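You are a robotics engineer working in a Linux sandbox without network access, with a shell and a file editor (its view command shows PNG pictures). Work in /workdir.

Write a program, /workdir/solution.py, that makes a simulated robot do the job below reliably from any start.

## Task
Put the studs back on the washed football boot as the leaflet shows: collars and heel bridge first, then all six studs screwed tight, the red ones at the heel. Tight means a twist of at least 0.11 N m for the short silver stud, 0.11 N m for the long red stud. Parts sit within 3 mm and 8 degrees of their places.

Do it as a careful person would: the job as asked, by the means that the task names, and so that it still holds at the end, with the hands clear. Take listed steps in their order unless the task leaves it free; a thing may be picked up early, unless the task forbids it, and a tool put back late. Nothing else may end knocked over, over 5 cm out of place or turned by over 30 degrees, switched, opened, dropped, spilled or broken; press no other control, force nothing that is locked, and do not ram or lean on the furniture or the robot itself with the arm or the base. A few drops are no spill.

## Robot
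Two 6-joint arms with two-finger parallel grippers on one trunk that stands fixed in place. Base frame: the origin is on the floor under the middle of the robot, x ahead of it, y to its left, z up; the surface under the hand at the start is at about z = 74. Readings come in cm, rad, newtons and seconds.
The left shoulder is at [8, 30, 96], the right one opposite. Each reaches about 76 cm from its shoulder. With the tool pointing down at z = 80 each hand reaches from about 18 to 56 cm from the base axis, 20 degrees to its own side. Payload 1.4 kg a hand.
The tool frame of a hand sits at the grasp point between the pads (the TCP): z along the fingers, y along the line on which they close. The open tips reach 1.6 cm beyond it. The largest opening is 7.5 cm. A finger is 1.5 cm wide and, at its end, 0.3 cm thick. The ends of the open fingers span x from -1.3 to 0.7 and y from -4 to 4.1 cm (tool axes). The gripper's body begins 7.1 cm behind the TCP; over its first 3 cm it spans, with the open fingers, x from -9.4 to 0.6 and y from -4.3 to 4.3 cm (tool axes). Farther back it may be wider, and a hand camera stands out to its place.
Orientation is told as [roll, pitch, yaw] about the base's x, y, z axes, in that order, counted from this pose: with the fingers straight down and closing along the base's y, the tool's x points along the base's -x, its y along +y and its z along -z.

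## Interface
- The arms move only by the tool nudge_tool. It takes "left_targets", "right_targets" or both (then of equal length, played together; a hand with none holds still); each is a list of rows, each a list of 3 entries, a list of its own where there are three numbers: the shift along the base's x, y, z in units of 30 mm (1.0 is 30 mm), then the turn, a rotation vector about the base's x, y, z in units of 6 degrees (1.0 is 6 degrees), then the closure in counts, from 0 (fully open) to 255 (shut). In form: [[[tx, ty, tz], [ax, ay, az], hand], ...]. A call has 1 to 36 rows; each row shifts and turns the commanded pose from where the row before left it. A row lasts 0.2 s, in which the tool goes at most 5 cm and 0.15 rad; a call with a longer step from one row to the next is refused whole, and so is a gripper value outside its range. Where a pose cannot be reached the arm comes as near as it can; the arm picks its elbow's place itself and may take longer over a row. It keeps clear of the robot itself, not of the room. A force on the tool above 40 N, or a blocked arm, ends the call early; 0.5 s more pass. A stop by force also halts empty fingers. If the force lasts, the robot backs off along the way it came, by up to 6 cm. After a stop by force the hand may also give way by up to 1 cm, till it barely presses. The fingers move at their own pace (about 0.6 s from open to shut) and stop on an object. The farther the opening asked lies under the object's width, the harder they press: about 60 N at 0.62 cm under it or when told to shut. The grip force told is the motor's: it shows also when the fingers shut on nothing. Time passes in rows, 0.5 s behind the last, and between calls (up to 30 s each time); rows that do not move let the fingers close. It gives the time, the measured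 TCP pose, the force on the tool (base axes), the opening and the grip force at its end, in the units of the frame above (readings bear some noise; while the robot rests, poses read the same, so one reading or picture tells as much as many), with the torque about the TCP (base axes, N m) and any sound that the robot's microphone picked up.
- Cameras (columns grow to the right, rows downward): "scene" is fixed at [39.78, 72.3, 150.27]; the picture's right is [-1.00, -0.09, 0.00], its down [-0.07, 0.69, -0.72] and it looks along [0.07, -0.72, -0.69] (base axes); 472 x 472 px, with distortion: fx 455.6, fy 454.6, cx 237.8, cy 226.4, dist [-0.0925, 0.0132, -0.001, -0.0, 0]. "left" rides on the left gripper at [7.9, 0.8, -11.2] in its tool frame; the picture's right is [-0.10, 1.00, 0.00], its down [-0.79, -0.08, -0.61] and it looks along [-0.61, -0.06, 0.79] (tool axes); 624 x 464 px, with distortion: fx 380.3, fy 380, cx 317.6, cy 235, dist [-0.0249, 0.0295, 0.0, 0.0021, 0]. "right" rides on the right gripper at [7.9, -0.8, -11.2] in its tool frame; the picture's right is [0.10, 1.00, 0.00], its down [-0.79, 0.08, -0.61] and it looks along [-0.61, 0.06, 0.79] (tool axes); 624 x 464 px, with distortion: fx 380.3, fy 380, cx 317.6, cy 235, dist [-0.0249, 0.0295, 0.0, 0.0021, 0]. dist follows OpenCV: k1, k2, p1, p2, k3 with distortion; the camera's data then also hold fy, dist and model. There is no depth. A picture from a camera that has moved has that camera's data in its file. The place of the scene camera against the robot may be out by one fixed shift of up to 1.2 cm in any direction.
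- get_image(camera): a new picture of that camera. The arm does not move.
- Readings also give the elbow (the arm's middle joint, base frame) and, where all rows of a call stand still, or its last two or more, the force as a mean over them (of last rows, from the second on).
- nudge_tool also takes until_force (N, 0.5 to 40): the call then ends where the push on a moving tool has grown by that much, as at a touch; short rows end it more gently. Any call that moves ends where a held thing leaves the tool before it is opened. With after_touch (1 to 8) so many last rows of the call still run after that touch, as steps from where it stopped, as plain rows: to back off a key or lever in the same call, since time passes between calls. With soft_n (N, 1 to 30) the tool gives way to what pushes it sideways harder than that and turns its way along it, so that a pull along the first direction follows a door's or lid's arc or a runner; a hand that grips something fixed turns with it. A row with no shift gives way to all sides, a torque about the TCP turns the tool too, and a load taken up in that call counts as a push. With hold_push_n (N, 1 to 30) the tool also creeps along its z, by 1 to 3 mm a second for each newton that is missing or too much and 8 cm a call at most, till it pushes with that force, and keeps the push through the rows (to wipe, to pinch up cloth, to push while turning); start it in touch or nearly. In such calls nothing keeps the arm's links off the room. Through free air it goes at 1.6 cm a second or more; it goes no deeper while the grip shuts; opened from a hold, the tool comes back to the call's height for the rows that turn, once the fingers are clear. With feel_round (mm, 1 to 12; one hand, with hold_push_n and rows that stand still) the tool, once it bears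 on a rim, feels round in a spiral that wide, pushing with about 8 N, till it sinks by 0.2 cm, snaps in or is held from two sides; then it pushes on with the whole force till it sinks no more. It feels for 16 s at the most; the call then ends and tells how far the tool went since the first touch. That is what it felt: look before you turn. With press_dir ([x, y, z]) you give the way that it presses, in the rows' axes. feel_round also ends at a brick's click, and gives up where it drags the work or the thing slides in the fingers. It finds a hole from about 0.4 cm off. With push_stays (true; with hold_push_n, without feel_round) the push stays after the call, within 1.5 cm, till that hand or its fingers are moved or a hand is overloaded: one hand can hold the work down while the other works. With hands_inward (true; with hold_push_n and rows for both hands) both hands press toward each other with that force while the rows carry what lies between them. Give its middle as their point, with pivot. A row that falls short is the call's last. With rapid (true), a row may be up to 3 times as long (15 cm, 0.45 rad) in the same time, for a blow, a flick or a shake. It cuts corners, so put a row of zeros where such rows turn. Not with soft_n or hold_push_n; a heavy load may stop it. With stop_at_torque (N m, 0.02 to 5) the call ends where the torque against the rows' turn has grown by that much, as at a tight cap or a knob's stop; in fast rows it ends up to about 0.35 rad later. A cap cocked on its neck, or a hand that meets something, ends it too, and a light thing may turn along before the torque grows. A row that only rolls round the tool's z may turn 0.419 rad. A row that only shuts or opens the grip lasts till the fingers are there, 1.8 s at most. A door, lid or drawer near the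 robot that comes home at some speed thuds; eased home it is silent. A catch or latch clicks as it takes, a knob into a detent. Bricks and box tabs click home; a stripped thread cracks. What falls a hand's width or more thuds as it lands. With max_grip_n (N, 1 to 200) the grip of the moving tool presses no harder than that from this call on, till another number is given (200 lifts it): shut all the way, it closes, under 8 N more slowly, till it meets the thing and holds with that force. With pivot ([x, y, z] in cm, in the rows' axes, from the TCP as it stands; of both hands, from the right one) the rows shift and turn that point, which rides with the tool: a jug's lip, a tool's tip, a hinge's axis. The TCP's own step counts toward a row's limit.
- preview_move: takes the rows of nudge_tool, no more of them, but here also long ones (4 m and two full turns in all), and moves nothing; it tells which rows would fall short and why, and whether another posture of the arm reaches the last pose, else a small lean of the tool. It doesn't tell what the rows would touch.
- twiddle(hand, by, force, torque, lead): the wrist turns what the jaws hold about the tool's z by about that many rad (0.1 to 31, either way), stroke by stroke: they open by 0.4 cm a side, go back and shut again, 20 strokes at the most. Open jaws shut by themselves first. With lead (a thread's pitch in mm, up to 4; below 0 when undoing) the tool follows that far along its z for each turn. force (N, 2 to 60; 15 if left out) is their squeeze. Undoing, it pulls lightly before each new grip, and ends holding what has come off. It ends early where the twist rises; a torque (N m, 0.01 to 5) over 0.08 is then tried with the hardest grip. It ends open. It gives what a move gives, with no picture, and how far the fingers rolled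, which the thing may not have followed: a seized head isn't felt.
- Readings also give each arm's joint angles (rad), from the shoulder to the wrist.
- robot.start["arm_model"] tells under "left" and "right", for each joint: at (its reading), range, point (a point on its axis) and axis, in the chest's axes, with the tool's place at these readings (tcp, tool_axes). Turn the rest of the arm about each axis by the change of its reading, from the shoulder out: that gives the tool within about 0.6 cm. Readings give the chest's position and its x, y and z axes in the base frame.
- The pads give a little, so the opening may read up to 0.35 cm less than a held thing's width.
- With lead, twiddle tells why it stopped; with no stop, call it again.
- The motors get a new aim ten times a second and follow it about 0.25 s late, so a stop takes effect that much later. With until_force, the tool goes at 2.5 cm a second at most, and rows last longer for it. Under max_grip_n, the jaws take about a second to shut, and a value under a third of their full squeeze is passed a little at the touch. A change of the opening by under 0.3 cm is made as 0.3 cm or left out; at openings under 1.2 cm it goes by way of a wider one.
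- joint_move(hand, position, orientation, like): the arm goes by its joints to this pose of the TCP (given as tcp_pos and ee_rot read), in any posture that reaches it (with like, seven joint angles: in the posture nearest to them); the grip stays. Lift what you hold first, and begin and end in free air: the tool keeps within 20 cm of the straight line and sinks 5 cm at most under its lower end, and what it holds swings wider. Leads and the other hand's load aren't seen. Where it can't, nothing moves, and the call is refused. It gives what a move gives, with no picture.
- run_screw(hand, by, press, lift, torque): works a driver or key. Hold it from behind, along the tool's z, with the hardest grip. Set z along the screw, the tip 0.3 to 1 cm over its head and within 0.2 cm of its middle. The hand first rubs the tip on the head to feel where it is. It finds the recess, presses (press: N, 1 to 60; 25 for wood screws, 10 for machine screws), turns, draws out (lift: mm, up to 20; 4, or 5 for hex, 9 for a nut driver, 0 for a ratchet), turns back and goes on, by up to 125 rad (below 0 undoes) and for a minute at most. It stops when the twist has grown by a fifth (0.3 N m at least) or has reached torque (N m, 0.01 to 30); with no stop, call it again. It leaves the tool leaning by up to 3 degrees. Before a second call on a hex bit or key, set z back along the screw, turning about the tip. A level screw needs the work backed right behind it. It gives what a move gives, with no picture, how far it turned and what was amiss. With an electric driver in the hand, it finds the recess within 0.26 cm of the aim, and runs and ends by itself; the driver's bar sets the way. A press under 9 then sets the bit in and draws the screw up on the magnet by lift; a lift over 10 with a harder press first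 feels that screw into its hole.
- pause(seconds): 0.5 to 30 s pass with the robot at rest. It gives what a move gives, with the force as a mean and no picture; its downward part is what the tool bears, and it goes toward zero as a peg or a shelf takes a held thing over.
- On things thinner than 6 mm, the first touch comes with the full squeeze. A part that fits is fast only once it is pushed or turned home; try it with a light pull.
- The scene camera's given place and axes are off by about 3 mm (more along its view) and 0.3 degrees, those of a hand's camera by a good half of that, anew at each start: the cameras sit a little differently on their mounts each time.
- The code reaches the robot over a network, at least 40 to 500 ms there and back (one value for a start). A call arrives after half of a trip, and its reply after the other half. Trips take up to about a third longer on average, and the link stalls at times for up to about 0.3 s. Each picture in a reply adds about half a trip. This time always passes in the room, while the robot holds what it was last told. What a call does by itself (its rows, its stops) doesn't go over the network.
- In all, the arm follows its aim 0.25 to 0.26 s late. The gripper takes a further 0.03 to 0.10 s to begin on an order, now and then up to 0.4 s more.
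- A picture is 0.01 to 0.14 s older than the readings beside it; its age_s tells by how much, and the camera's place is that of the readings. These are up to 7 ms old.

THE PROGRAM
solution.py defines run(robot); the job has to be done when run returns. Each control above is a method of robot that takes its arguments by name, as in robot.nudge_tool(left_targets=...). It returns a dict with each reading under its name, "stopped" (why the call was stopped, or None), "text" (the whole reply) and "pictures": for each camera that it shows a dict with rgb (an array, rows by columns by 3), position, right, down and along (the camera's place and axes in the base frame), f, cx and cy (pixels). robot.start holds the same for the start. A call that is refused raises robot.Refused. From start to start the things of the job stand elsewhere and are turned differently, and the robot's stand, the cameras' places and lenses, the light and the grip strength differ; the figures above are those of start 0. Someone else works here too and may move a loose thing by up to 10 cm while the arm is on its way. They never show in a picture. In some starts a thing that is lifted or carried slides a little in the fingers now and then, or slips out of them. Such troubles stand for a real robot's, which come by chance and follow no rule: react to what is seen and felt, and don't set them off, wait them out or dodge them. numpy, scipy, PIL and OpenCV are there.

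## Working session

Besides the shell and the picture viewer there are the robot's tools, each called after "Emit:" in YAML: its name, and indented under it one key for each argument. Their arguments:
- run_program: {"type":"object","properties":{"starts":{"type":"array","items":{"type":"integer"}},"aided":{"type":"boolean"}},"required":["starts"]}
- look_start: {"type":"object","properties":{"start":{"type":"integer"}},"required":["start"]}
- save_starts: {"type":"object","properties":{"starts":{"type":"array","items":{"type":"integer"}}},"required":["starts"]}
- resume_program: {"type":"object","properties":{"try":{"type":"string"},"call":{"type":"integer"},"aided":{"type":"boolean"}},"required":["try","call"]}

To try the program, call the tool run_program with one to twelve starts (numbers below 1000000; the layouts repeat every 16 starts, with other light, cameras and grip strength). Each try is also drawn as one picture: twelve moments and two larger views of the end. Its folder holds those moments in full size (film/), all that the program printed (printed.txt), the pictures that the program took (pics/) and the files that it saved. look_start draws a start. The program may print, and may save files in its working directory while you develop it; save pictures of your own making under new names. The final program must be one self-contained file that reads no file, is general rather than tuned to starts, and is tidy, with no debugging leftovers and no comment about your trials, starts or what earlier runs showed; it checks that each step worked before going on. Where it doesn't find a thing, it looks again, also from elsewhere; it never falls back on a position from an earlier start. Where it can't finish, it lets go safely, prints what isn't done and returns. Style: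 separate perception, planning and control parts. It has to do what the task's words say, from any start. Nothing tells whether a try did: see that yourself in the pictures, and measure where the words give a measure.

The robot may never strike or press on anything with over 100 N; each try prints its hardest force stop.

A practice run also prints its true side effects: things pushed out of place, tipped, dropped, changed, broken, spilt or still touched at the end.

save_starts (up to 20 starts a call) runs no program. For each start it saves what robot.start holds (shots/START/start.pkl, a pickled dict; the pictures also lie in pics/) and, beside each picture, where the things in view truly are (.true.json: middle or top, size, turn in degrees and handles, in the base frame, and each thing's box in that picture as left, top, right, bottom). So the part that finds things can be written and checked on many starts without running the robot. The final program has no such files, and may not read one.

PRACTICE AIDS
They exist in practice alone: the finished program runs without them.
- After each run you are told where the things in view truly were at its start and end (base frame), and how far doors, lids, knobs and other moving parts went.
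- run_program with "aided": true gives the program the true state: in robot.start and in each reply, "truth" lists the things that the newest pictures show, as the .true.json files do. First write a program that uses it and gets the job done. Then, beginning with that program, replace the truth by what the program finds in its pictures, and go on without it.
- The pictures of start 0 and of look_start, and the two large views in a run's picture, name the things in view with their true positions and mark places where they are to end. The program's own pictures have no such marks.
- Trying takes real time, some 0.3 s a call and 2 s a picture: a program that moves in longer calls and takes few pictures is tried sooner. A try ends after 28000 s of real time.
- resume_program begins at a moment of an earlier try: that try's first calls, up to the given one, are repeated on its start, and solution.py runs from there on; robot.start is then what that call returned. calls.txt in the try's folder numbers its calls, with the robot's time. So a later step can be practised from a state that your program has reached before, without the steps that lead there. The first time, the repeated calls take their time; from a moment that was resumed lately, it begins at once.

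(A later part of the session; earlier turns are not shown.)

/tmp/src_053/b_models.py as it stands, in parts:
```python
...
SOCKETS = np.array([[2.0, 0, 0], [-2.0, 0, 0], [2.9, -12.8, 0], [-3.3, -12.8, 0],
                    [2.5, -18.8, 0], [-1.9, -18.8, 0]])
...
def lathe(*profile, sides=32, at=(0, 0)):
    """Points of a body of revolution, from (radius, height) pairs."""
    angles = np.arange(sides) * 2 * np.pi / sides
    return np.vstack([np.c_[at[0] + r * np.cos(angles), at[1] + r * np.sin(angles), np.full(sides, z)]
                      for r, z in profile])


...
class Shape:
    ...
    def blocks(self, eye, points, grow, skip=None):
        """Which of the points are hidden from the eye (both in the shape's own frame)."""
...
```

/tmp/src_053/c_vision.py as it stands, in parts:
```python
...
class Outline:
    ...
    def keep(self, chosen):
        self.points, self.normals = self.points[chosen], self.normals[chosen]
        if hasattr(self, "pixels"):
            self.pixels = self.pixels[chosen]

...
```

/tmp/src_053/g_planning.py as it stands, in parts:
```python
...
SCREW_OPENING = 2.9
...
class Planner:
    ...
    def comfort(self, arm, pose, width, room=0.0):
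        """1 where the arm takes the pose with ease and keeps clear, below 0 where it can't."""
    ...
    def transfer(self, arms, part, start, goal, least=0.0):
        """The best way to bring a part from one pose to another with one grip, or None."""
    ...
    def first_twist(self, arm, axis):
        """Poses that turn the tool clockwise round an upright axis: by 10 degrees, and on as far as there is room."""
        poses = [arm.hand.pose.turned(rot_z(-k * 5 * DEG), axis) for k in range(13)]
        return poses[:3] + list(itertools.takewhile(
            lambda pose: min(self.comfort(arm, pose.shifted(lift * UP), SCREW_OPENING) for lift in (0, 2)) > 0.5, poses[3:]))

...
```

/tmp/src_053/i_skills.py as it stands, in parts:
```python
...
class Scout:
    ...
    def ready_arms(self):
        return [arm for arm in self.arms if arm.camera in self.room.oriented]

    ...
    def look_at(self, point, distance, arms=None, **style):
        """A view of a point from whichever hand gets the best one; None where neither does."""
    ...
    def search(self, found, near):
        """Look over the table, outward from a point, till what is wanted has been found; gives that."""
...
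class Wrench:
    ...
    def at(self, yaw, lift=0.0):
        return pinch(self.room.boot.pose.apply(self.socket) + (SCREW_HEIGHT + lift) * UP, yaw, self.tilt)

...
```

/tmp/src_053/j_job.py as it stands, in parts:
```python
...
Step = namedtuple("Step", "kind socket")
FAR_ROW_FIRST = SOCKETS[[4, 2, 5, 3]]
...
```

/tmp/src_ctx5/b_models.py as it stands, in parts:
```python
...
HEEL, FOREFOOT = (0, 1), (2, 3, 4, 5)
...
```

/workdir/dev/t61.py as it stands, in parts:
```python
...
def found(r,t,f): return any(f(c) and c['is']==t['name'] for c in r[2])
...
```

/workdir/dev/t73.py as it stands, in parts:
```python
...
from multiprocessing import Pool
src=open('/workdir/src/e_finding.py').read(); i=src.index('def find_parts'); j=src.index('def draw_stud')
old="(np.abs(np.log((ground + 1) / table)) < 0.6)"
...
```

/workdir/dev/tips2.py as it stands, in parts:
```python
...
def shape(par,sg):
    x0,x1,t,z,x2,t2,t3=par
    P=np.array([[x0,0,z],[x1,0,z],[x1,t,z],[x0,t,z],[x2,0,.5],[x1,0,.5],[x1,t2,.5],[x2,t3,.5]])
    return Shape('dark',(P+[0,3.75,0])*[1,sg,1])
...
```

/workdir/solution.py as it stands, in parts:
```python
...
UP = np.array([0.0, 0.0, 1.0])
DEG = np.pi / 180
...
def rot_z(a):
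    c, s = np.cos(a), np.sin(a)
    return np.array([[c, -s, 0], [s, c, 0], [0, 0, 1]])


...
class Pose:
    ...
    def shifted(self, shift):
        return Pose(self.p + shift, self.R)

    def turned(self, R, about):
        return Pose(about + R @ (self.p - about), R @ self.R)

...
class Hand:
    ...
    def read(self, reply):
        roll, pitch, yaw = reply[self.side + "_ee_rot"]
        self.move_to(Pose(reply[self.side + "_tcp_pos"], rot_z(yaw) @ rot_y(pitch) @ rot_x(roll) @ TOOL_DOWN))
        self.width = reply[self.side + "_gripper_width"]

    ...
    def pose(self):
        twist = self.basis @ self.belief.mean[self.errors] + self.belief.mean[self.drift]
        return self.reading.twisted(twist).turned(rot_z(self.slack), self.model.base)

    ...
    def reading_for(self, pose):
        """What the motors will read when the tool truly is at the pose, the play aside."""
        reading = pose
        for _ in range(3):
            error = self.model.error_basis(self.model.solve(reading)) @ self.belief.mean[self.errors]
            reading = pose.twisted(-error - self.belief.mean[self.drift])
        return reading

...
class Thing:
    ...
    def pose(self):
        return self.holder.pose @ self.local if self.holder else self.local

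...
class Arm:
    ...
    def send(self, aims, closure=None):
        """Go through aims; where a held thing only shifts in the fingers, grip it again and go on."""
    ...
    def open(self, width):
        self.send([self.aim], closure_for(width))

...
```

```bash
cd /workdir; cat src/i_skills.py
```

```text
# =============================================================================
# Control: going about and looking
# =============================================================================

class Scout:
    """Takes the arms, one at a time, to where they are needed, and looks for things."""

    def __init__(self, rig):
        self.rig, self.room, self.arms = rig, rig.room, rig.arms
        self.working, self.vain_searches = None, 0

    def ready_arms(self):
        return [arm for arm in self.arms if arm.camera in self.room.oriented]

    def lookout(self, arm, outward, reach=20, height=100, tilt=4):
        """A pose high up and close to the arm's base, turned outward from straight ahead."""
        yaw = np.sign(arm.model.base[1]) * outward * DEG
        return Pose(arm.model.base * [1, 1, 0] + reach * heading(yaw) + height * UP, tool_rotation(yaw, tilt * DEG))

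    def travel(self, arm, pose, width=None):
        """Go to a pose by a clear route, with the other arm out of the way; a blocked arm goes back a leg."""
        if self.working is not arm:
            self.park()
        self.working = arm
        spheres = np.vstack([hand_spheres(max(arm.hand.width, width or 0))]
                            + [load_spheres(part) for part in self.room.held_by(arm.hand)])
        route = Planner(self.room).route(arm, pose, spheres)
        if route is None:
            raise Mishap(f"no clear way for the {arm.side} arm")
        for behind, q in zip([arm.hand.q, *route], route):
            try:
                arm.swing(q, closure_for(width) if width and q is route[-1] else None)
            except Blocked:
                arm.swing(behind)
                raise

    def park(self):
        if self.working:
            self.travel(self.working, self.lookout(self.working, 55))
        self.working = None

    def look_at(self, point, distance, arms=None, **style):
        """A view of a point from whichever hand gets the best one; None where neither does."""
        planner = Planner(self.room)
        choices = [(*planner.viewpoint(arm, point, distance, **style), arm) for arm in arms or self.arms]
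        _, pose, arm = max(choices, key=lambda choice: choice[0] + 0.2 * (choice[2] is self.working and choice[0] > 0))
        if pose is None:
            return None
        self.travel(arm, pose, 7.5)
        return self.rig.look(arm)

    def overview(self):
        self.park()
        self.room.study(self.rig.look())

    def get_ready(self):
        """Find the boot, and let each hand learn its errors from it."""
        for arm in self.arms:
            self.rig.look(arm, self.rig.robot.start).fit(arm.gripper)
        self.room.study(self.rig.look(None, self.rig.robot.start))
        for arm in self.arms:
            arm.shift(9 * UP)
            arm.swing(arm.model.solve(self.lookout(arm, 55)))
        self.overview()
        for arm, outward in itertools.product(self.arms, (-25, 0, -50, 25)):
            if not self.room.boot:
                self.travel(arm, self.lookout(arm, outward, 26, 106, 18))
                self.room.study(self.rig.look(arm))
        if not self.room.boot:
            raise Mishap("the boot is nowhere to be seen")
        for arm in reversed(self.arms):
            for turn, tilt, distance in ((0, 20, 30), (-35, 40, 24), (35, 40, 24)):
                middle = self.room.boot.pose.apply(BOOT_MIDDLE)
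                view = self.look_at(middle, distance, [arm], turn=turn * DEG, tilt=tilt * DEG)
                if view:
                    view.fit(arm.gripper)
                    self.room.spot_boot(view)
                    self.room.spot_leaflet(view)
        if not self.ready_arms():
            raise Mishap("no hand gets a good look at the boot")
        self.search(lambda: self.room.block, self.room.boot.pose.apply([0, -35, 0]))

    def search(self, found, near):
        """Look over the table, outward from a point, till what is wanted has been found; gives that."""
        self.overview()
        middle = self.room.boot.pose.apply(BOOT_MIDDLE)
        stagger = np.array([-7, 9, 0]) * (self.vain_searches % 2)
        points = [point for point in box((27, 41, 55, 69), np.arange(-63, 64, 18), (TABLE_Z,)) + stagger
                  if level_gap(point, middle) < 50]
        result = found()
        for point in sorted([near * [1, 1, 0] + TABLE_Z * UP, *points], key=lambda point: level_gap(point, near)):
            view = not result and self.look_at(point, 32)
            if view:
                self.room.study(view)
                result = found()
        self.vain_searches += not result
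        return result

    def sight(self, part, arm):
        """Tells whether a part is where it should be; out of the hand's sight, it counts only when nothing else is found."""
        place = part.holder.pose.apply([0, 0, BLOCK_HEIGHT + 0.5]) if part.holder else part.middle
        view = self.look_at(place, 27, [arm])
        there = self.shows(view, part, arm) if view else part.holder or self.vain_searches
        if not there:
            self.room.forget(part)
            self.room.dismissed.append((part.kind, place))
        return bool(there)

    def shows(self, view, part, arm):
        """Whether a view shows a resting part; a lying stud gets a closer look as well."""
        self.room.spot_block(view)
        if not part.holder:
            self.room.spot_parts(view)
        there = part in self.room.parts and self.room.refit(view, part, np.pi)
        closer = lying(part.pose) and self.look_at(part.middle, 18, [arm])
        return closer and self.room.refit(closer, part, np.pi) or there

    def confirm(self, part, place):
        """Look from several sides whether a collar or the bridge sits at a place on the boot."""
        views = (self.look_at(part.middle, 20, self.ready_arms(), turn=turn * DEG, tilt=25 * DEG) for turn in (-40, 0, 40))
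        return any(view and self.room.sits_at(view, part, place) for view in views)

    def inspect(self):
        """Look over the sole, and forget the parts that are no longer where they were put."""
        doubtful = [part for part in self.room.held_by(self.room.boot) if part.parts[0][0].hue]
        for turn in (0, -40, 40):
            if doubtful:
                place = np.mean([part.middle for part in doubtful], axis=0)
                view = self.look_at(place, 26, self.ready_arms(), turn=turn * DEG)
                shares = self.room.fit_boot(view or self.rig.look())
                doubtful = [part for part in doubtful if not shares[part]]
        for part in doubtful:
            self.room.forget(part)


# =============================================================================
# Control: taking, seating and screwing
# =============================================================================

CARRY_FORCE = 35
SCREW_FORCE = 30
SCREW_HEIGHT = 1.25                         # of the fingers' ends above the pad
FREE_TURNS, MOST_TURNS = 5, 11              # before a stud can be tight, and after which it must be
STUD_START = 1.5                            # of a stud's head above the pad, before it is turned
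PULL = 2.0                                  # an aim this far above the tool pulls with about 6 N
BLOCK_DRAG = [0.4, 0.4, 0, 0, 0, 0.05]      # how far the block may move when a stud is drawn from it


class Fitter:
    def __init__(self, scout):
        self.scout, self.rig, self.room = scout, scout.rig, scout.room

    def close_on(self, arm, part, grip, stance):
        """Shut the jaws on a resting part; gives the pose that the tool was to have in the part's frame."""
        offset = part.pose.inverse() @ stance.tool

        def over(height):
            return (part.pose @ offset).shifted(height * stance.way)

        self.scout.travel(arm, over(3.5), grip.width + OPEN_BY)
        if not self.room.refit(self.rig.look(arm), part):
            self.room.forget(part)
            raise Mishap(f"the {part.kind} is not where it was")
        arm.settle(over(1.9), 0.3, 0.5)
        arm.settle(over(0.6), 0.25, 0.4)
        self.room.refit(self.rig.look(arm), part, 8 * DEG)
        arm.settle(over(0))
        width = arm.shut(CARRY_FORCE)
        if part.holder:
            self.rig.belief.loosen(part.holder.slot, BLOCK_DRAG)
        if abs(width - grip.width) > 0.4:
            self.room.forget(part)
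            raise Mishap(f"the fingers missed the {part.kind}")
        return offset

    def take(self, arm, part, grip):
        """Lift a part; a stud in the block is taken by its flats, since it would roll off its corners."""
        planner = Planner(self.room, part)
        stance = planner.stance(arm, like_poses(part.kind, part.pose), grip, taking=True)
        if stance.tool is None:
            raise Mishap(f"the {part.kind} is out of reach")
        offset = self.close_on(arm, part, grip, stance)
        if part.holder and arm.hand.width > ON_FLATS:
            gripped = part.pose @ offset @ grip.tool.inverse()
            turned = planner.stance(arm, [gripped @ Pose(R=rot_z(turn * DEG)) for turn in (-30, 30)], grip)
            if turned.score > 0.3:
                arm.let_go()
                offset = self.close_on(arm, part, grip, turned)
        doubt = [0.15 if lying(part.pose) else 0.05, 0.02, 0.05, 0.01, 0.02, 0.01]
        part.hand_to(arm.hand)
        held = part.local @ offset @ grip.tool.inverse()
        R = rot_exp(np.cross(held.R @ grip.tool.R[:, 1], [0, 1, 0])) @ held.R
        part.put(Pose(held.p * [1, 0, 1] - R @ grip.tool.p * [0, 1, 0], R), doubt, arm.hand)
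        arm.shift(2.5 * stance.way, step=0.6)

    def check_hold(self, arm, part):
        """Look where the hand is, whether it still holds a part, and whether that has slid."""
        if arm.hand.width < 0.8:
            raise Slip(f"the {part.kind} has slipped out")
        view = self.rig.look(arm)
        self.room.fit_boot(view)
        self.room.refit_held(view, part)

    def bring(self, arm, part, goal, clearance):
        """Hold a part just above its goal, given as a function; gives the tool's pose for a shift from that goal."""
        grip = Grip(part.local.inverse(), arm.hand.width, 0)
        tool = Planner(self.room).stance(arm, like_poses(part.kind, goal()), grip).tool
        if tool is None:
            raise Mishap(f"the place for the {part.kind} is out of reach")
        turn = rot_z(bearing((goal().inverse() @ tool @ part.local).R[:, 0]))

        def over(shift):
            """A part that has turned in the fingers is levelled only as far as the arm's reach allows."""
            placed = (goal() @ Pose(R=turn)).shifted(shift)
            level = placed @ part.local.inverse()
            poses = [level.turned(rot_exp(k / 4 * level.twist_to(tool)[3:]), placed.p) for k in range(5)]
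            return max(poses, key=lambda pose: min(arm.model.ease(arm.hand.joints_for(pose)), 0.3))

        self.scout.travel(arm, over((clearance + 3) * UP))
        self.check_hold(arm, part)
        arm.settle(over((clearance + 0.8) * UP), 0.2, 0.3)
        self.check_hold(arm, part)
        return over

    def press_home(self, arm, part, over, clearance, askew=False):
        """Lower a part onto its goal; where it is askew or lands on a rim, wiggle it, and then try beside it."""
        def is_home(within):
            self.check_hold(arm, part)
            return arm.hand.pose.p[2] - over(shift).p[2] < within

        for forward, left in ((0, 0), (-0.3, 0), (0.3, 0), (0, 0.25), (0, -0.25), (-0.6, 0), (0.6, 0)):
            shift = forward * arm.ahead + left * np.cross(UP, arm.ahead)
            arm.settle(over(shift + (clearance + 0.4) * UP), 0.1, 0.3)
            arm.lower(over(shift), clearance + 0.1)
            if is_home(0.2) and not askew:
                return
            arm.wiggle(0.4)
            arm.lower(over(shift), 9)
            if is_home(0.3):
                return
            arm.relax()
            arm.shift(0.8 * UP)
        raise Mishap(f"the {part.kind} does not go home")

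    def set_down(self, arm, part, spot):
        over = self.bring(arm, part, lambda: spot.shifted(SET_DOWN_GAP * UP), 0.0)
        arm.lower(over(-SET_DOWN_GAP * UP), 0.3, beyond=1.0)
        part.rest(part.pose.p, bearing(spot.R[:, 1]) - np.pi / 2, 0.4)
        arm.let_go()

    def free_hand(self, arm):
        """Get a hand empty and into free air; what it still holds is laid on the table."""
        if not arm.holding:
            for part in self.room.held_by(arm.hand):
                self.room.forget(part)
        elif not self.room.held_by(arm.hand):
            arm.open(arm.hand.width + OPEN_BY)
        with contextlib.suppress(Blocked):
            arm.rise()
        for part in self.room.held_by(arm.hand):
            grip = Grip(part.local.inverse(), arm.hand.width, 0)
            self.set_down(arm, part, Planner(self.room).spot_for(arm, part.kind, grip))

    @contextlib.contextmanager
    def may_drop_in(self, part, place):
        """Go on where a part slips out right over its place; the next check tells whether it has landed there."""
        try:
            yield
        except Slip:
            if level_gap(part.pose.p, self.room.boot.pose.apply(place.p)) > 1:
                raise

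    def seat(self, arm, part, place):
        """Put a collar or the bridge on its sockets."""
        boot = self.room.boot
        with self.may_drop_in(part, place):
            self.press_home(arm, part, self.bring(arm, part, lambda: boot.pose @ place, 0.5), 0.5)
        part.put(place, SEATED, boot)
        arm.let_go()
        at_once = part.kind == "collar" and self.room.sits_at(self.rig.look(arm), part, place)
        if not (at_once or self.scout.confirm(part, place)):
            self.room.forget(part)
            raise Mishap(f"the {part.kind} does not sit right")

    def catches(self, arm, part, axis):
        """Give a stud a first twist, and try with a light pull whether its thread has caught."""
        arm.relax()
        arm.shift(-0.25 * UP)
        offset = arm.aim.p - arm.hand.reading_for(arm.hand.pose).p
        aims = [arm.hand.reading_for(pose).shifted(offset) for pose in Planner(self.room, part).first_twist(arm, axis)]
        arm.send(aims)
        height = arm.hand.reading.p[2]
        arm.shift((arm.lag + PULL) * UP, step=1.0)
        caught = arm.hand.reading.p[2] - height < 0.55
        if not caught:
            arm.send([aim.shifted(PULL * UP) for aim in reversed(aims)])
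        return caught

    def engage(self, arm, part, place):
        """Set a stud into its socket so that its thread catches."""
        boot = self.room.boot
        over = self.bring(arm, part, lambda: boot.pose @ place, 0.6)
        for attempt in range(4):
            self.press_home(arm, part, over, 0.6, askew=attempt > 0)
            held = part.local
            part.put(place, STARTED, boot)
            if self.catches(arm, part, boot.pose.apply(place.p)):
                return
            part.put(held, [0.1, 0.02, 0.1, 0.01, 0.05, 0.01], arm.hand)
        raise Mishap(f"the thread of the {part.kind} does not catch")

    def start_stud(self, arm, part, place):
        with self.may_drop_in(part, place):
            self.engage(arm, part, place)
        part.put(place, STARTED, self.room.boot)
        arm.let_go()


class Wrench:
    """Screws a started stud down, stroke by stroke, with the tilted hand swinging round the stud's axis."""

    def __init__(self, scout, part, socket):
        self.scout, self.rig, self.room, self.part, self.socket = scout, scout.rig, scout.room, part, socket
        planner, point = Planner(self.room, part), self.room.boot.pose.apply(socket) + SCREW_HEIGHT * UP
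        choices = [(*planner.sweep(arm, point, SCREW_OPENING), arm) for arm in scout.ready_arms()]
        _, self.tilt, self.first, self.last, self.arm = max(
            choices, key=lambda choice: choice[0] * (1.1 if choice[4] is scout.working else 1))
        if self.tilt is None:
            raise Mishap(f"there is no room to turn the {part.kind}")

    def at(self, yaw, lift=0.0):
        return pinch(self.room.boot.pose.apply(self.socket) + (SCREW_HEIGHT + lift) * UP, yaw, self.tilt)

    def arc(self, end, trim):
        """Swing to a yaw, while the aim's offset from the stud changes evenly to the trim."""
        hand = self.arm.hand
        start = end + wrap(bearing(self.arm.ahead) - end)
        offset = self.arm.aim.p - hand.reading_for(self.at(start)).p
        shares = np.linspace(0, 1, int(abs(end - start) / (7.6 * DEG)) + 2)[1:]
        self.arm.send([hand.reading_for(self.at(start + share * (end - start))).shifted(offset + share * (trim - offset))
                       for share in shares])

    def look(self):
        self.room.fit_boot(self.rig.look(self.arm))

    def grip(self):
        """Shut the jaws on the head, at another height where they meet the dome or the collar."""
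        for lift in (0, -0.1, 0.1, -0.2, 0.2):
            self.arm.settle(self.at(self.first, lift), 0.22, 0.18)
            if 1.2 < self.arm.shut(SCREW_FORCE) < 1.6:
                return
            self.arm.open(SCREW_OPENING)
            self.look()
        self.room.forget(self.part)
        raise Mishap(f"the {self.part.kind} does not stand in its socket")

    def stroke(self, steps):
        """Turn the head; gives how often its corners forced the jaws apart."""
        widths = [self.arm.hand.width]
        try:
            for yaw in np.linspace(self.first, self.last, steps + 1)[1:]:
                self.arc(yaw, -0.15 * UP)
                widths.append(self.arm.hand.width)
        except Slip:
            self.arm.rise()
        self.arm.open(SCREW_OPENING)
        return len(find_peaks([*widths, 0], height=1.37, prominence=0.085)[0])

    def tighten(self):
        """Go on till the head stays put under the jaws, which takes about twice the twist that is asked."""
        arm, span = self.arm, self.first - self.last
        self.scout.travel(arm, self.at(self.last, 3.5), SCREW_OPENING)
        self.look()
        self.arc(self.first, 3.5 * UP)
        self.look()
        arm.settle(self.at(self.first, 0.6), 0.2, 0.3)
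        rides, trim = 0, -0.2 * UP
        for count in range(int(MOST_TURNS * 2 * np.pi / span)):
            if count % 6 == 0:
                self.look()
            self.grip()
            running = count * span < FREE_TURNS * 2 * np.pi
            rides += self.stroke(1 if running else int(span / (20 * DEG) + 0.5)) * (not running)
            if rides >= 2:
                arm.shift(3 * UP, step=1.0)
                self.part.put(Pose(self.socket + COLLAR_HEIGHT * UP), [0.03, 0.03, 0.05, 0, 0, 0], self.room.boot)
                self.part.tight = True
                return
            self.arc(self.first, trim)
            trim = np.clip(trim + 0.6 * (self.at(self.first).p - arm.hand.pose.p), -0.8, 0.8)
        raise Mishap(f"the {self.part.kind} does not get tight")
```

```bash
cd /workdir; cat src/j_job.py
```

```text
# =============================================================================
# The job
# =============================================================================

Step = namedtuple("Step", "kind socket")
FAR_ROW_FIRST = SOCKETS[[4, 2, 5, 3]]
STAGES = [[Step("collar", socket) for socket in FAR_ROW_FIRST] + [Step("bridge", np.zeros(3))],
          [Step("silver stud", socket) for socket in FAR_ROW_FIRST] + [Step("red stud", socket) for socket in SOCKETS[:2]]]
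ATTEMPTS = 6


class Job:
    def __init__(self, robot):
        self.rig = Rig(robot)
        self.room, self.scout = self.rig.room, Scout(self.rig)
        self.fitter = Fitter(self.scout)

    def is_done(self, step):
        part = self.room.boot and self.room.fitted(*step)
        return bool(part) and (part.tight or step.kind not in STUD_FACETS)

    def choose(self, parts, place):
        """The best next transfer of one of these parts toward a place on the boot, or None."""
        arms, goal = self.scout.ready_arms(), self.room.boot.pose @ place
        transfers = (Planner(self.room, part).transfer(arms, part, part.pose, goal, 0.15) for part in parts)
        direct = max(filter(None, transfers), key=lambda it: it.score + 0.1 * (it.arm is self.scout.working), default=None)
        if direct and direct.score > 0.5:
            return direct
        detour = next(filter(None, (Planner(self.room, part).detour(arms, part, goal) for part in parts)), None)
        return detour if detour and (not direct or detour.score > direct.score + 0.25) else direct

    def fetch(self, kind, place):
        """Get a part into a hand, with a grip that can bring it to its place on the boot."""
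        def best():
            return self.choose(self.room.loose(kind), place)

        near = self.room.boot.pose.apply(BOOT_MIDDLE)
        for _ in range(10):
            near = next((part.pose.p for part in self.room.loose(kind)), near)
            transfer = best() or self.scout.search(best, near)
            if not transfer:
                raise Mishap(f"no {kind} is to be seen within reach")
            near = transfer.part.pose.p
            transfer = self.scout.sight(transfer.part, transfer.arm) and self.choose([transfer.part], place)
            if transfer:
                _, arm, part, grip, goal = transfer
                self.fitter.take(arm, part, grip)
                if not on_table(goal):
                    return arm, part
                self.fitter.set_down(arm, part, goal)
        raise Mishap(f"no {kind} could be taken")

    def do(self, step):
        kind, socket = step
        if kind not in STUD_FACETS:
            self.fitter.seat(*self.fetch(kind, Pose(socket)), Pose(socket))
            return
        if not self.room.fitted(kind, socket):
            place = Pose(socket + STUD_START * UP)
            self.fitter.start_stud(*self.fetch(kind, place), place)
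        Wrench(self.scout, self.room.fitted(kind, socket), socket).tighten()

    def recover(self):
        if self.scout.working:
            self.fitter.free_hand(self.scout.working)
        self.scout.park()
        self.room.forget_table()
        self.scout.overview()

    def persist(self, action, *details):
        """Try an action till it works, recovering from each mishap; tells whether it did."""
        for attempt in range(ATTEMPTS):
            try:
                if attempt:
                    self.recover()
                action(*details)
                return True
            except (Mishap, self.rig.robot.Refused) as mishap:
                print(f"Trouble: {mishap}.")
        return False

    def complete(self, stage):
        """Do a stage's steps and look the result over; tells whether all is in place."""
        for _ in range(2):
            self.room.forget_table()
            if not all(self.is_done(step) or self.persist(self.do, step) for step in stage):
                return False
            self.persist(self.scout.inspect)
            if all(map(self.is_done, stage)):
                return True
        return False

    def work(self):
        finished = (self.scout.ready_arms() or self.persist(self.scout.get_ready)) and all(map(self.complete, STAGES))
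        self.persist(self.scout.park if finished else self.recover)
        left = Counter(step.kind for stage in STAGES for step in stage if not self.is_done(step))
        if left:
            print("Not done:", ", ".join(f"{count} x {kind}" for kind, count in left.items()))


def run(robot):
    Job(robot).work()
```

```bash
cd /workdir; python - <<'E'
p='src/i_skills.py'
s=open(p).read()
s=s.replace('''"""Tells whether a part is where it should be; out of the hand's sight, it counts only when nothing else is found."""''','''"""Whether a part is where it should be; one out of the hand's sight counts only after a vain search."""''')
open(p,'w').write(s)
E
cat src/[a-y]_*.py > solution.py; awk 'length>122{print FILENAME": "FNR": "length}' solution.py; python -m pyflakes solution.py 2>/dev/null; python -c "import solution; print('ok')"; grep -n -i -E "truth|open\(|pickle|debug|harness|print\(" solution.py; wc solution.py; cp -r src /tmp/src_055; cp solution.py /tmp/solution_055.py
```

```text
solution.py: 829: 123
solution.py: 1319: 125
solution.py: 1684: 123
solution.py: 1964: 123
solution.py: 1982: 123
ok
1467:    def open(self, width):
1532:            self.open(self.hand.width + OPEN_BY)
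1821:            arm.open(arm.hand.width + OPEN_BY)
1916:            self.arm.open(SCREW_OPENING)
1930:        self.arm.open(SCREW_OPENING)
2035:                print(f"Trouble: {mishap}.")
2054:            print("Not done:", ", ".join(f"{count} x {kind}" for kind, count in left.items()))
  2058  11909 102062 solution.py
```

```bash
cd /workdir; awk 'length>120{print FNR": "$0}' solution.py
```

```text
299:              lathe((3.0, -14.3), (1.5, -8), sides=8, at=(0, -2)), lathe((1.3, -14.3), (1.3, -4), sides=8, at=(0, -18.7)))
426:         self.keep(~np.where(owners < len(shape.pieces), shape.blocks(eye, eye + 1.5 * (self.points - eye), 0.04, owners),
829:     light = cv2.GaussianBlur(picture.grey * free, (0, 0), blur) / (cv2.GaussianBlur(np.float32(free), (0, 0), blur) + 1e-3)
1319:             lambda pose: min(self.comfort(arm, pose.shifted(lift * UP), SCREW_OPENING) for lift in (0, 2)) > 0.5, poses[3:]))
1684:         views = (self.look_at(part.middle, 20, self.ready_arms(), turn=turn * DEG, tilt=25 * DEG) for turn in (-40, 0, 40))
1904:         self.arm.send([hand.reading_for(self.at(start + share * (end - start))).shifted(offset + share * (trim - offset))
1964:           [Step("silver stud", socket) for socket in FAR_ROW_FIRST] + [Step("red stud", socket) for socket in SOCKETS[:2]]]
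1982:         direct = max(filter(None, transfers), key=lambda it: it.score + 0.1 * (it.arm is self.scout.working), default=None)
```

```bash
cd /workdir; python - <<'E'
def sub(p,a,b):
    s=open(p).read(); assert s.count(a)==1,(p,a,s.count(a)); open(p,'w').write(s.replace(a,b))
sub('src/b_models.py',"lathe((3.0, -14.3), (1.5, -8), sides=8, at=(0, -2)), lathe((1.3","lathe((3.0, -14.3), (1.5, -8), sides=8, at=(0, -2)),\n             lathe((1.3")
sub('src/c_vision.py',"""        self.keep(~np.where(owners < len(shape.pieces), shape.blocks(eye, eye + 1.5 * (self.points - eye), 0.04, owners),
                            shape.blocks(eye, self.points, -0.03)))""","""        overlapped = shape.blocks(eye, eye + 1.5 * (self.points - eye), 0.04, owners)
        self.keep(~np.where(owners < len(shape.pieces), overlapped, shape.blocks(eye, self.points, -0.03)))""")
sub('src/e_finding.py',"""    light = cv2.GaussianBlur(picture.grey * free, (0, 0), blur) / (cv2.GaussianBlur(np.float32(free), (0, 0), blur) + 1e-3)""","""    weight = cv2.GaussianBlur(np.float32(free), (0, 0), blur) + 1e-3
    light = cv2.GaussianBlur(picture.grey * free, (0, 0), blur) / weight""")
sub('src/g_planning.py',"""        poses = [arm.hand.pose.turned(rot_z(-k * 5 * DEG), axis) for k in range(13)]
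        return poses[:3] + list(itertools.takewhile(
            lambda pose: min(self.comfort(arm, pose.shifted(lift * UP), SCREW_OPENING) for lift in (0, 2)) > 0.5, poses[3:]))""","""        def roomy(pose):
            return min(self.comfort(arm, pose.shifted(lift * UP), SCREW_OPENING) for lift in (0, 2)) > 0.5

        poses = [arm.hand.pose.turned(rot_z(-k * 5 * DEG), axis) for k in range(13)]
        return poses[:3] + list(itertools.takewhile(roomy, poses[3:]))""")
sub('src/i_skills.py',"""        views = (self.look_at(part.middle, 20, self.ready_arms(), turn=turn * DEG, tilt=25 * DEG) for turn in (-40, 0, 40))""","""        views = (self.look_at(part.middle, 20, self.ready_arms(), turn=turn * DEG, tilt=25 * DEG)
                 for turn in (-40, 0, 40))""")
sub('src/i_skills.py',"""        self.arm.send([hand.reading_for(self.at(start + share * (end - start))).shifted(offset + share * (trim - offset))
                       for share in shares])""","""        aims = [hand.reading_for(self.at(start + share * (end - start))) for share in shares]
        self.arm.send([aim.shifted(offset + share * (trim - offset)) for aim, share in zip(aims, shares)])""")
sub('src/j_job.py',"""STAGES = [[Step("collar", socket) for socket in FAR_ROW_FIRST] + [Step("bridge", np.zeros(3))],
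          [Step("silver stud", socket) for socket in FAR_ROW_FIRST] + [Step("red stud", socket) for socket in SOCKETS[:2]]]""","""HEEL = SOCKETS[:2]
STAGES = [[Step("collar", socket) for socket in FAR_ROW_FIRST] + [Step("bridge", HEEL.mean(axis=0))],
          [Step("silver stud", socket) for socket in FAR_ROW_FIRST] + [Step("red stud", socket) for socket in HEEL]]""")
sub('src/j_job.py',"""        direct = max(filter(None, transfers), key=lambda it: it.score + 0.1 * (it.arm is self.scout.working), default=None)""","""        direct = max(filter(None, transfers), default=None,
                     key=lambda transfer: transfer.score + 0.1 * (transfer.arm is self.scout.working))""")
E
cat src/[a-y]_*.py > solution.py; awk 'length>120{print FNR": "$0}' solution.py; python -c "import solution as s; print(s.STAGES[0][-1])"; diff /tmp/solution_055.py solution.py | head -70; rm -rf /tmp/src_055; cp -r src /tmp/src_055; cp solution.py /tmp/solution_055.py
```

```text
Step(kind='bridge', socket=array([0., 0., 0.]))
299c299,300
<              lathe((3.0, -14.3), (1.5, -8), sides=8, at=(0, -2)), lathe((1.3, -14.3), (1.3, -4), sides=8, at=(0, -18.7)))
---
>              lathe((3.0, -14.3), (1.5, -8), sides=8, at=(0, -2)),
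>              lathe((1.3, -14.3), (1.3, -4), sides=8, at=(0, -18.7)))
426,427c427,428
<         self.keep(~np.where(owners < len(shape.pieces), shape.blocks(eye, eye + 1.5 * (self.points - eye), 0.04, owners),
<                             shape.blocks(eye, self.points, -0.03)))
---
>         overlapped = shape.blocks(eye, eye + 1.5 * (self.points - eye), 0.04, owners)
>         self.keep(~np.where(owners < len(shape.pieces), overlapped, shape.blocks(eye, self.points, -0.03)))
829c830,831
<     light = cv2.GaussianBlur(picture.grey * free, (0, 0), blur) / (cv2.GaussianBlur(np.float32(free), (0, 0), blur) + 1e-3)
---
>     weight = cv2.GaussianBlur(np.float32(free), (0, 0), blur) + 1e-3
>     light = cv2.GaussianBlur(picture.grey * free, (0, 0), blur) / weight
1316a1319,1321
>         def roomy(pose):
>             return min(self.comfort(arm, pose.shifted(lift * UP), SCREW_OPENING) for lift in (0, 2)) > 0.5
> 
1318,1319c1323
<         return poses[:3] + list(itertools.takewhile(
<             lambda pose: min(self.comfort(arm, pose.shifted(lift * UP), SCREW_OPENING) for lift in (0, 2)) > 0.5, poses[3:]))
---
>         return poses[:3] + list(itertools.takewhile(roomy, poses[3:]))
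1684c1688,1689
<         views = (self.look_at(part.middle, 20, self.ready_arms(), turn=turn * DEG, tilt=25 * DEG) for turn in (-40, 0, 40))
---
>         views = (self.look_at(part.middle, 20, self.ready_arms(), turn=turn * DEG, tilt=25 * DEG)
>                  for turn in (-40, 0, 40))
1904,1905c1909,1910
<         self.arm.send([hand.reading_for(self.at(start + share * (end - start))).shifted(offset + share * (trim - offset))
<                        for share in shares])
---
>         aims = [hand.reading_for(self.at(start + share * (end - start))) for share in shares]
>         self.arm.send([aim.shifted(offset + share * (trim - offset)) for aim, share in zip(aims, shares)])
1963,1964c1968,1970
< STAGES = [[Step("collar", socket) for socket in FAR_ROW_FIRST] + [Step("bridge", np.zeros(3))],
<           [Step("silver stud", socket) for socket in FAR_ROW_FIRST] + [Step("red stud", socket) for socket in SOCKETS[:2]]]
---
> HEEL = SOCKETS[:2]
> STAGES = [[Step("collar", socket) for socket in FAR_ROW_FIRST] + [Step("bridge", HEEL.mean(axis=0))],
>           [Step("silver stud", socket) for socket in FAR_ROW_FIRST] + [Step("red stud", socket) for socket in HEEL]]
1982c1988,1989
<         direct = max(filter(None, transfers), key=lambda it: it.score + 0.1 * (it.arm is self.scout.working), default=None)
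---
>         direct = max(filter(None, transfers), default=None,
>                      key=lambda transfer: transfer.score + 0.1 * (transfer.arm is self.scout.working))
```

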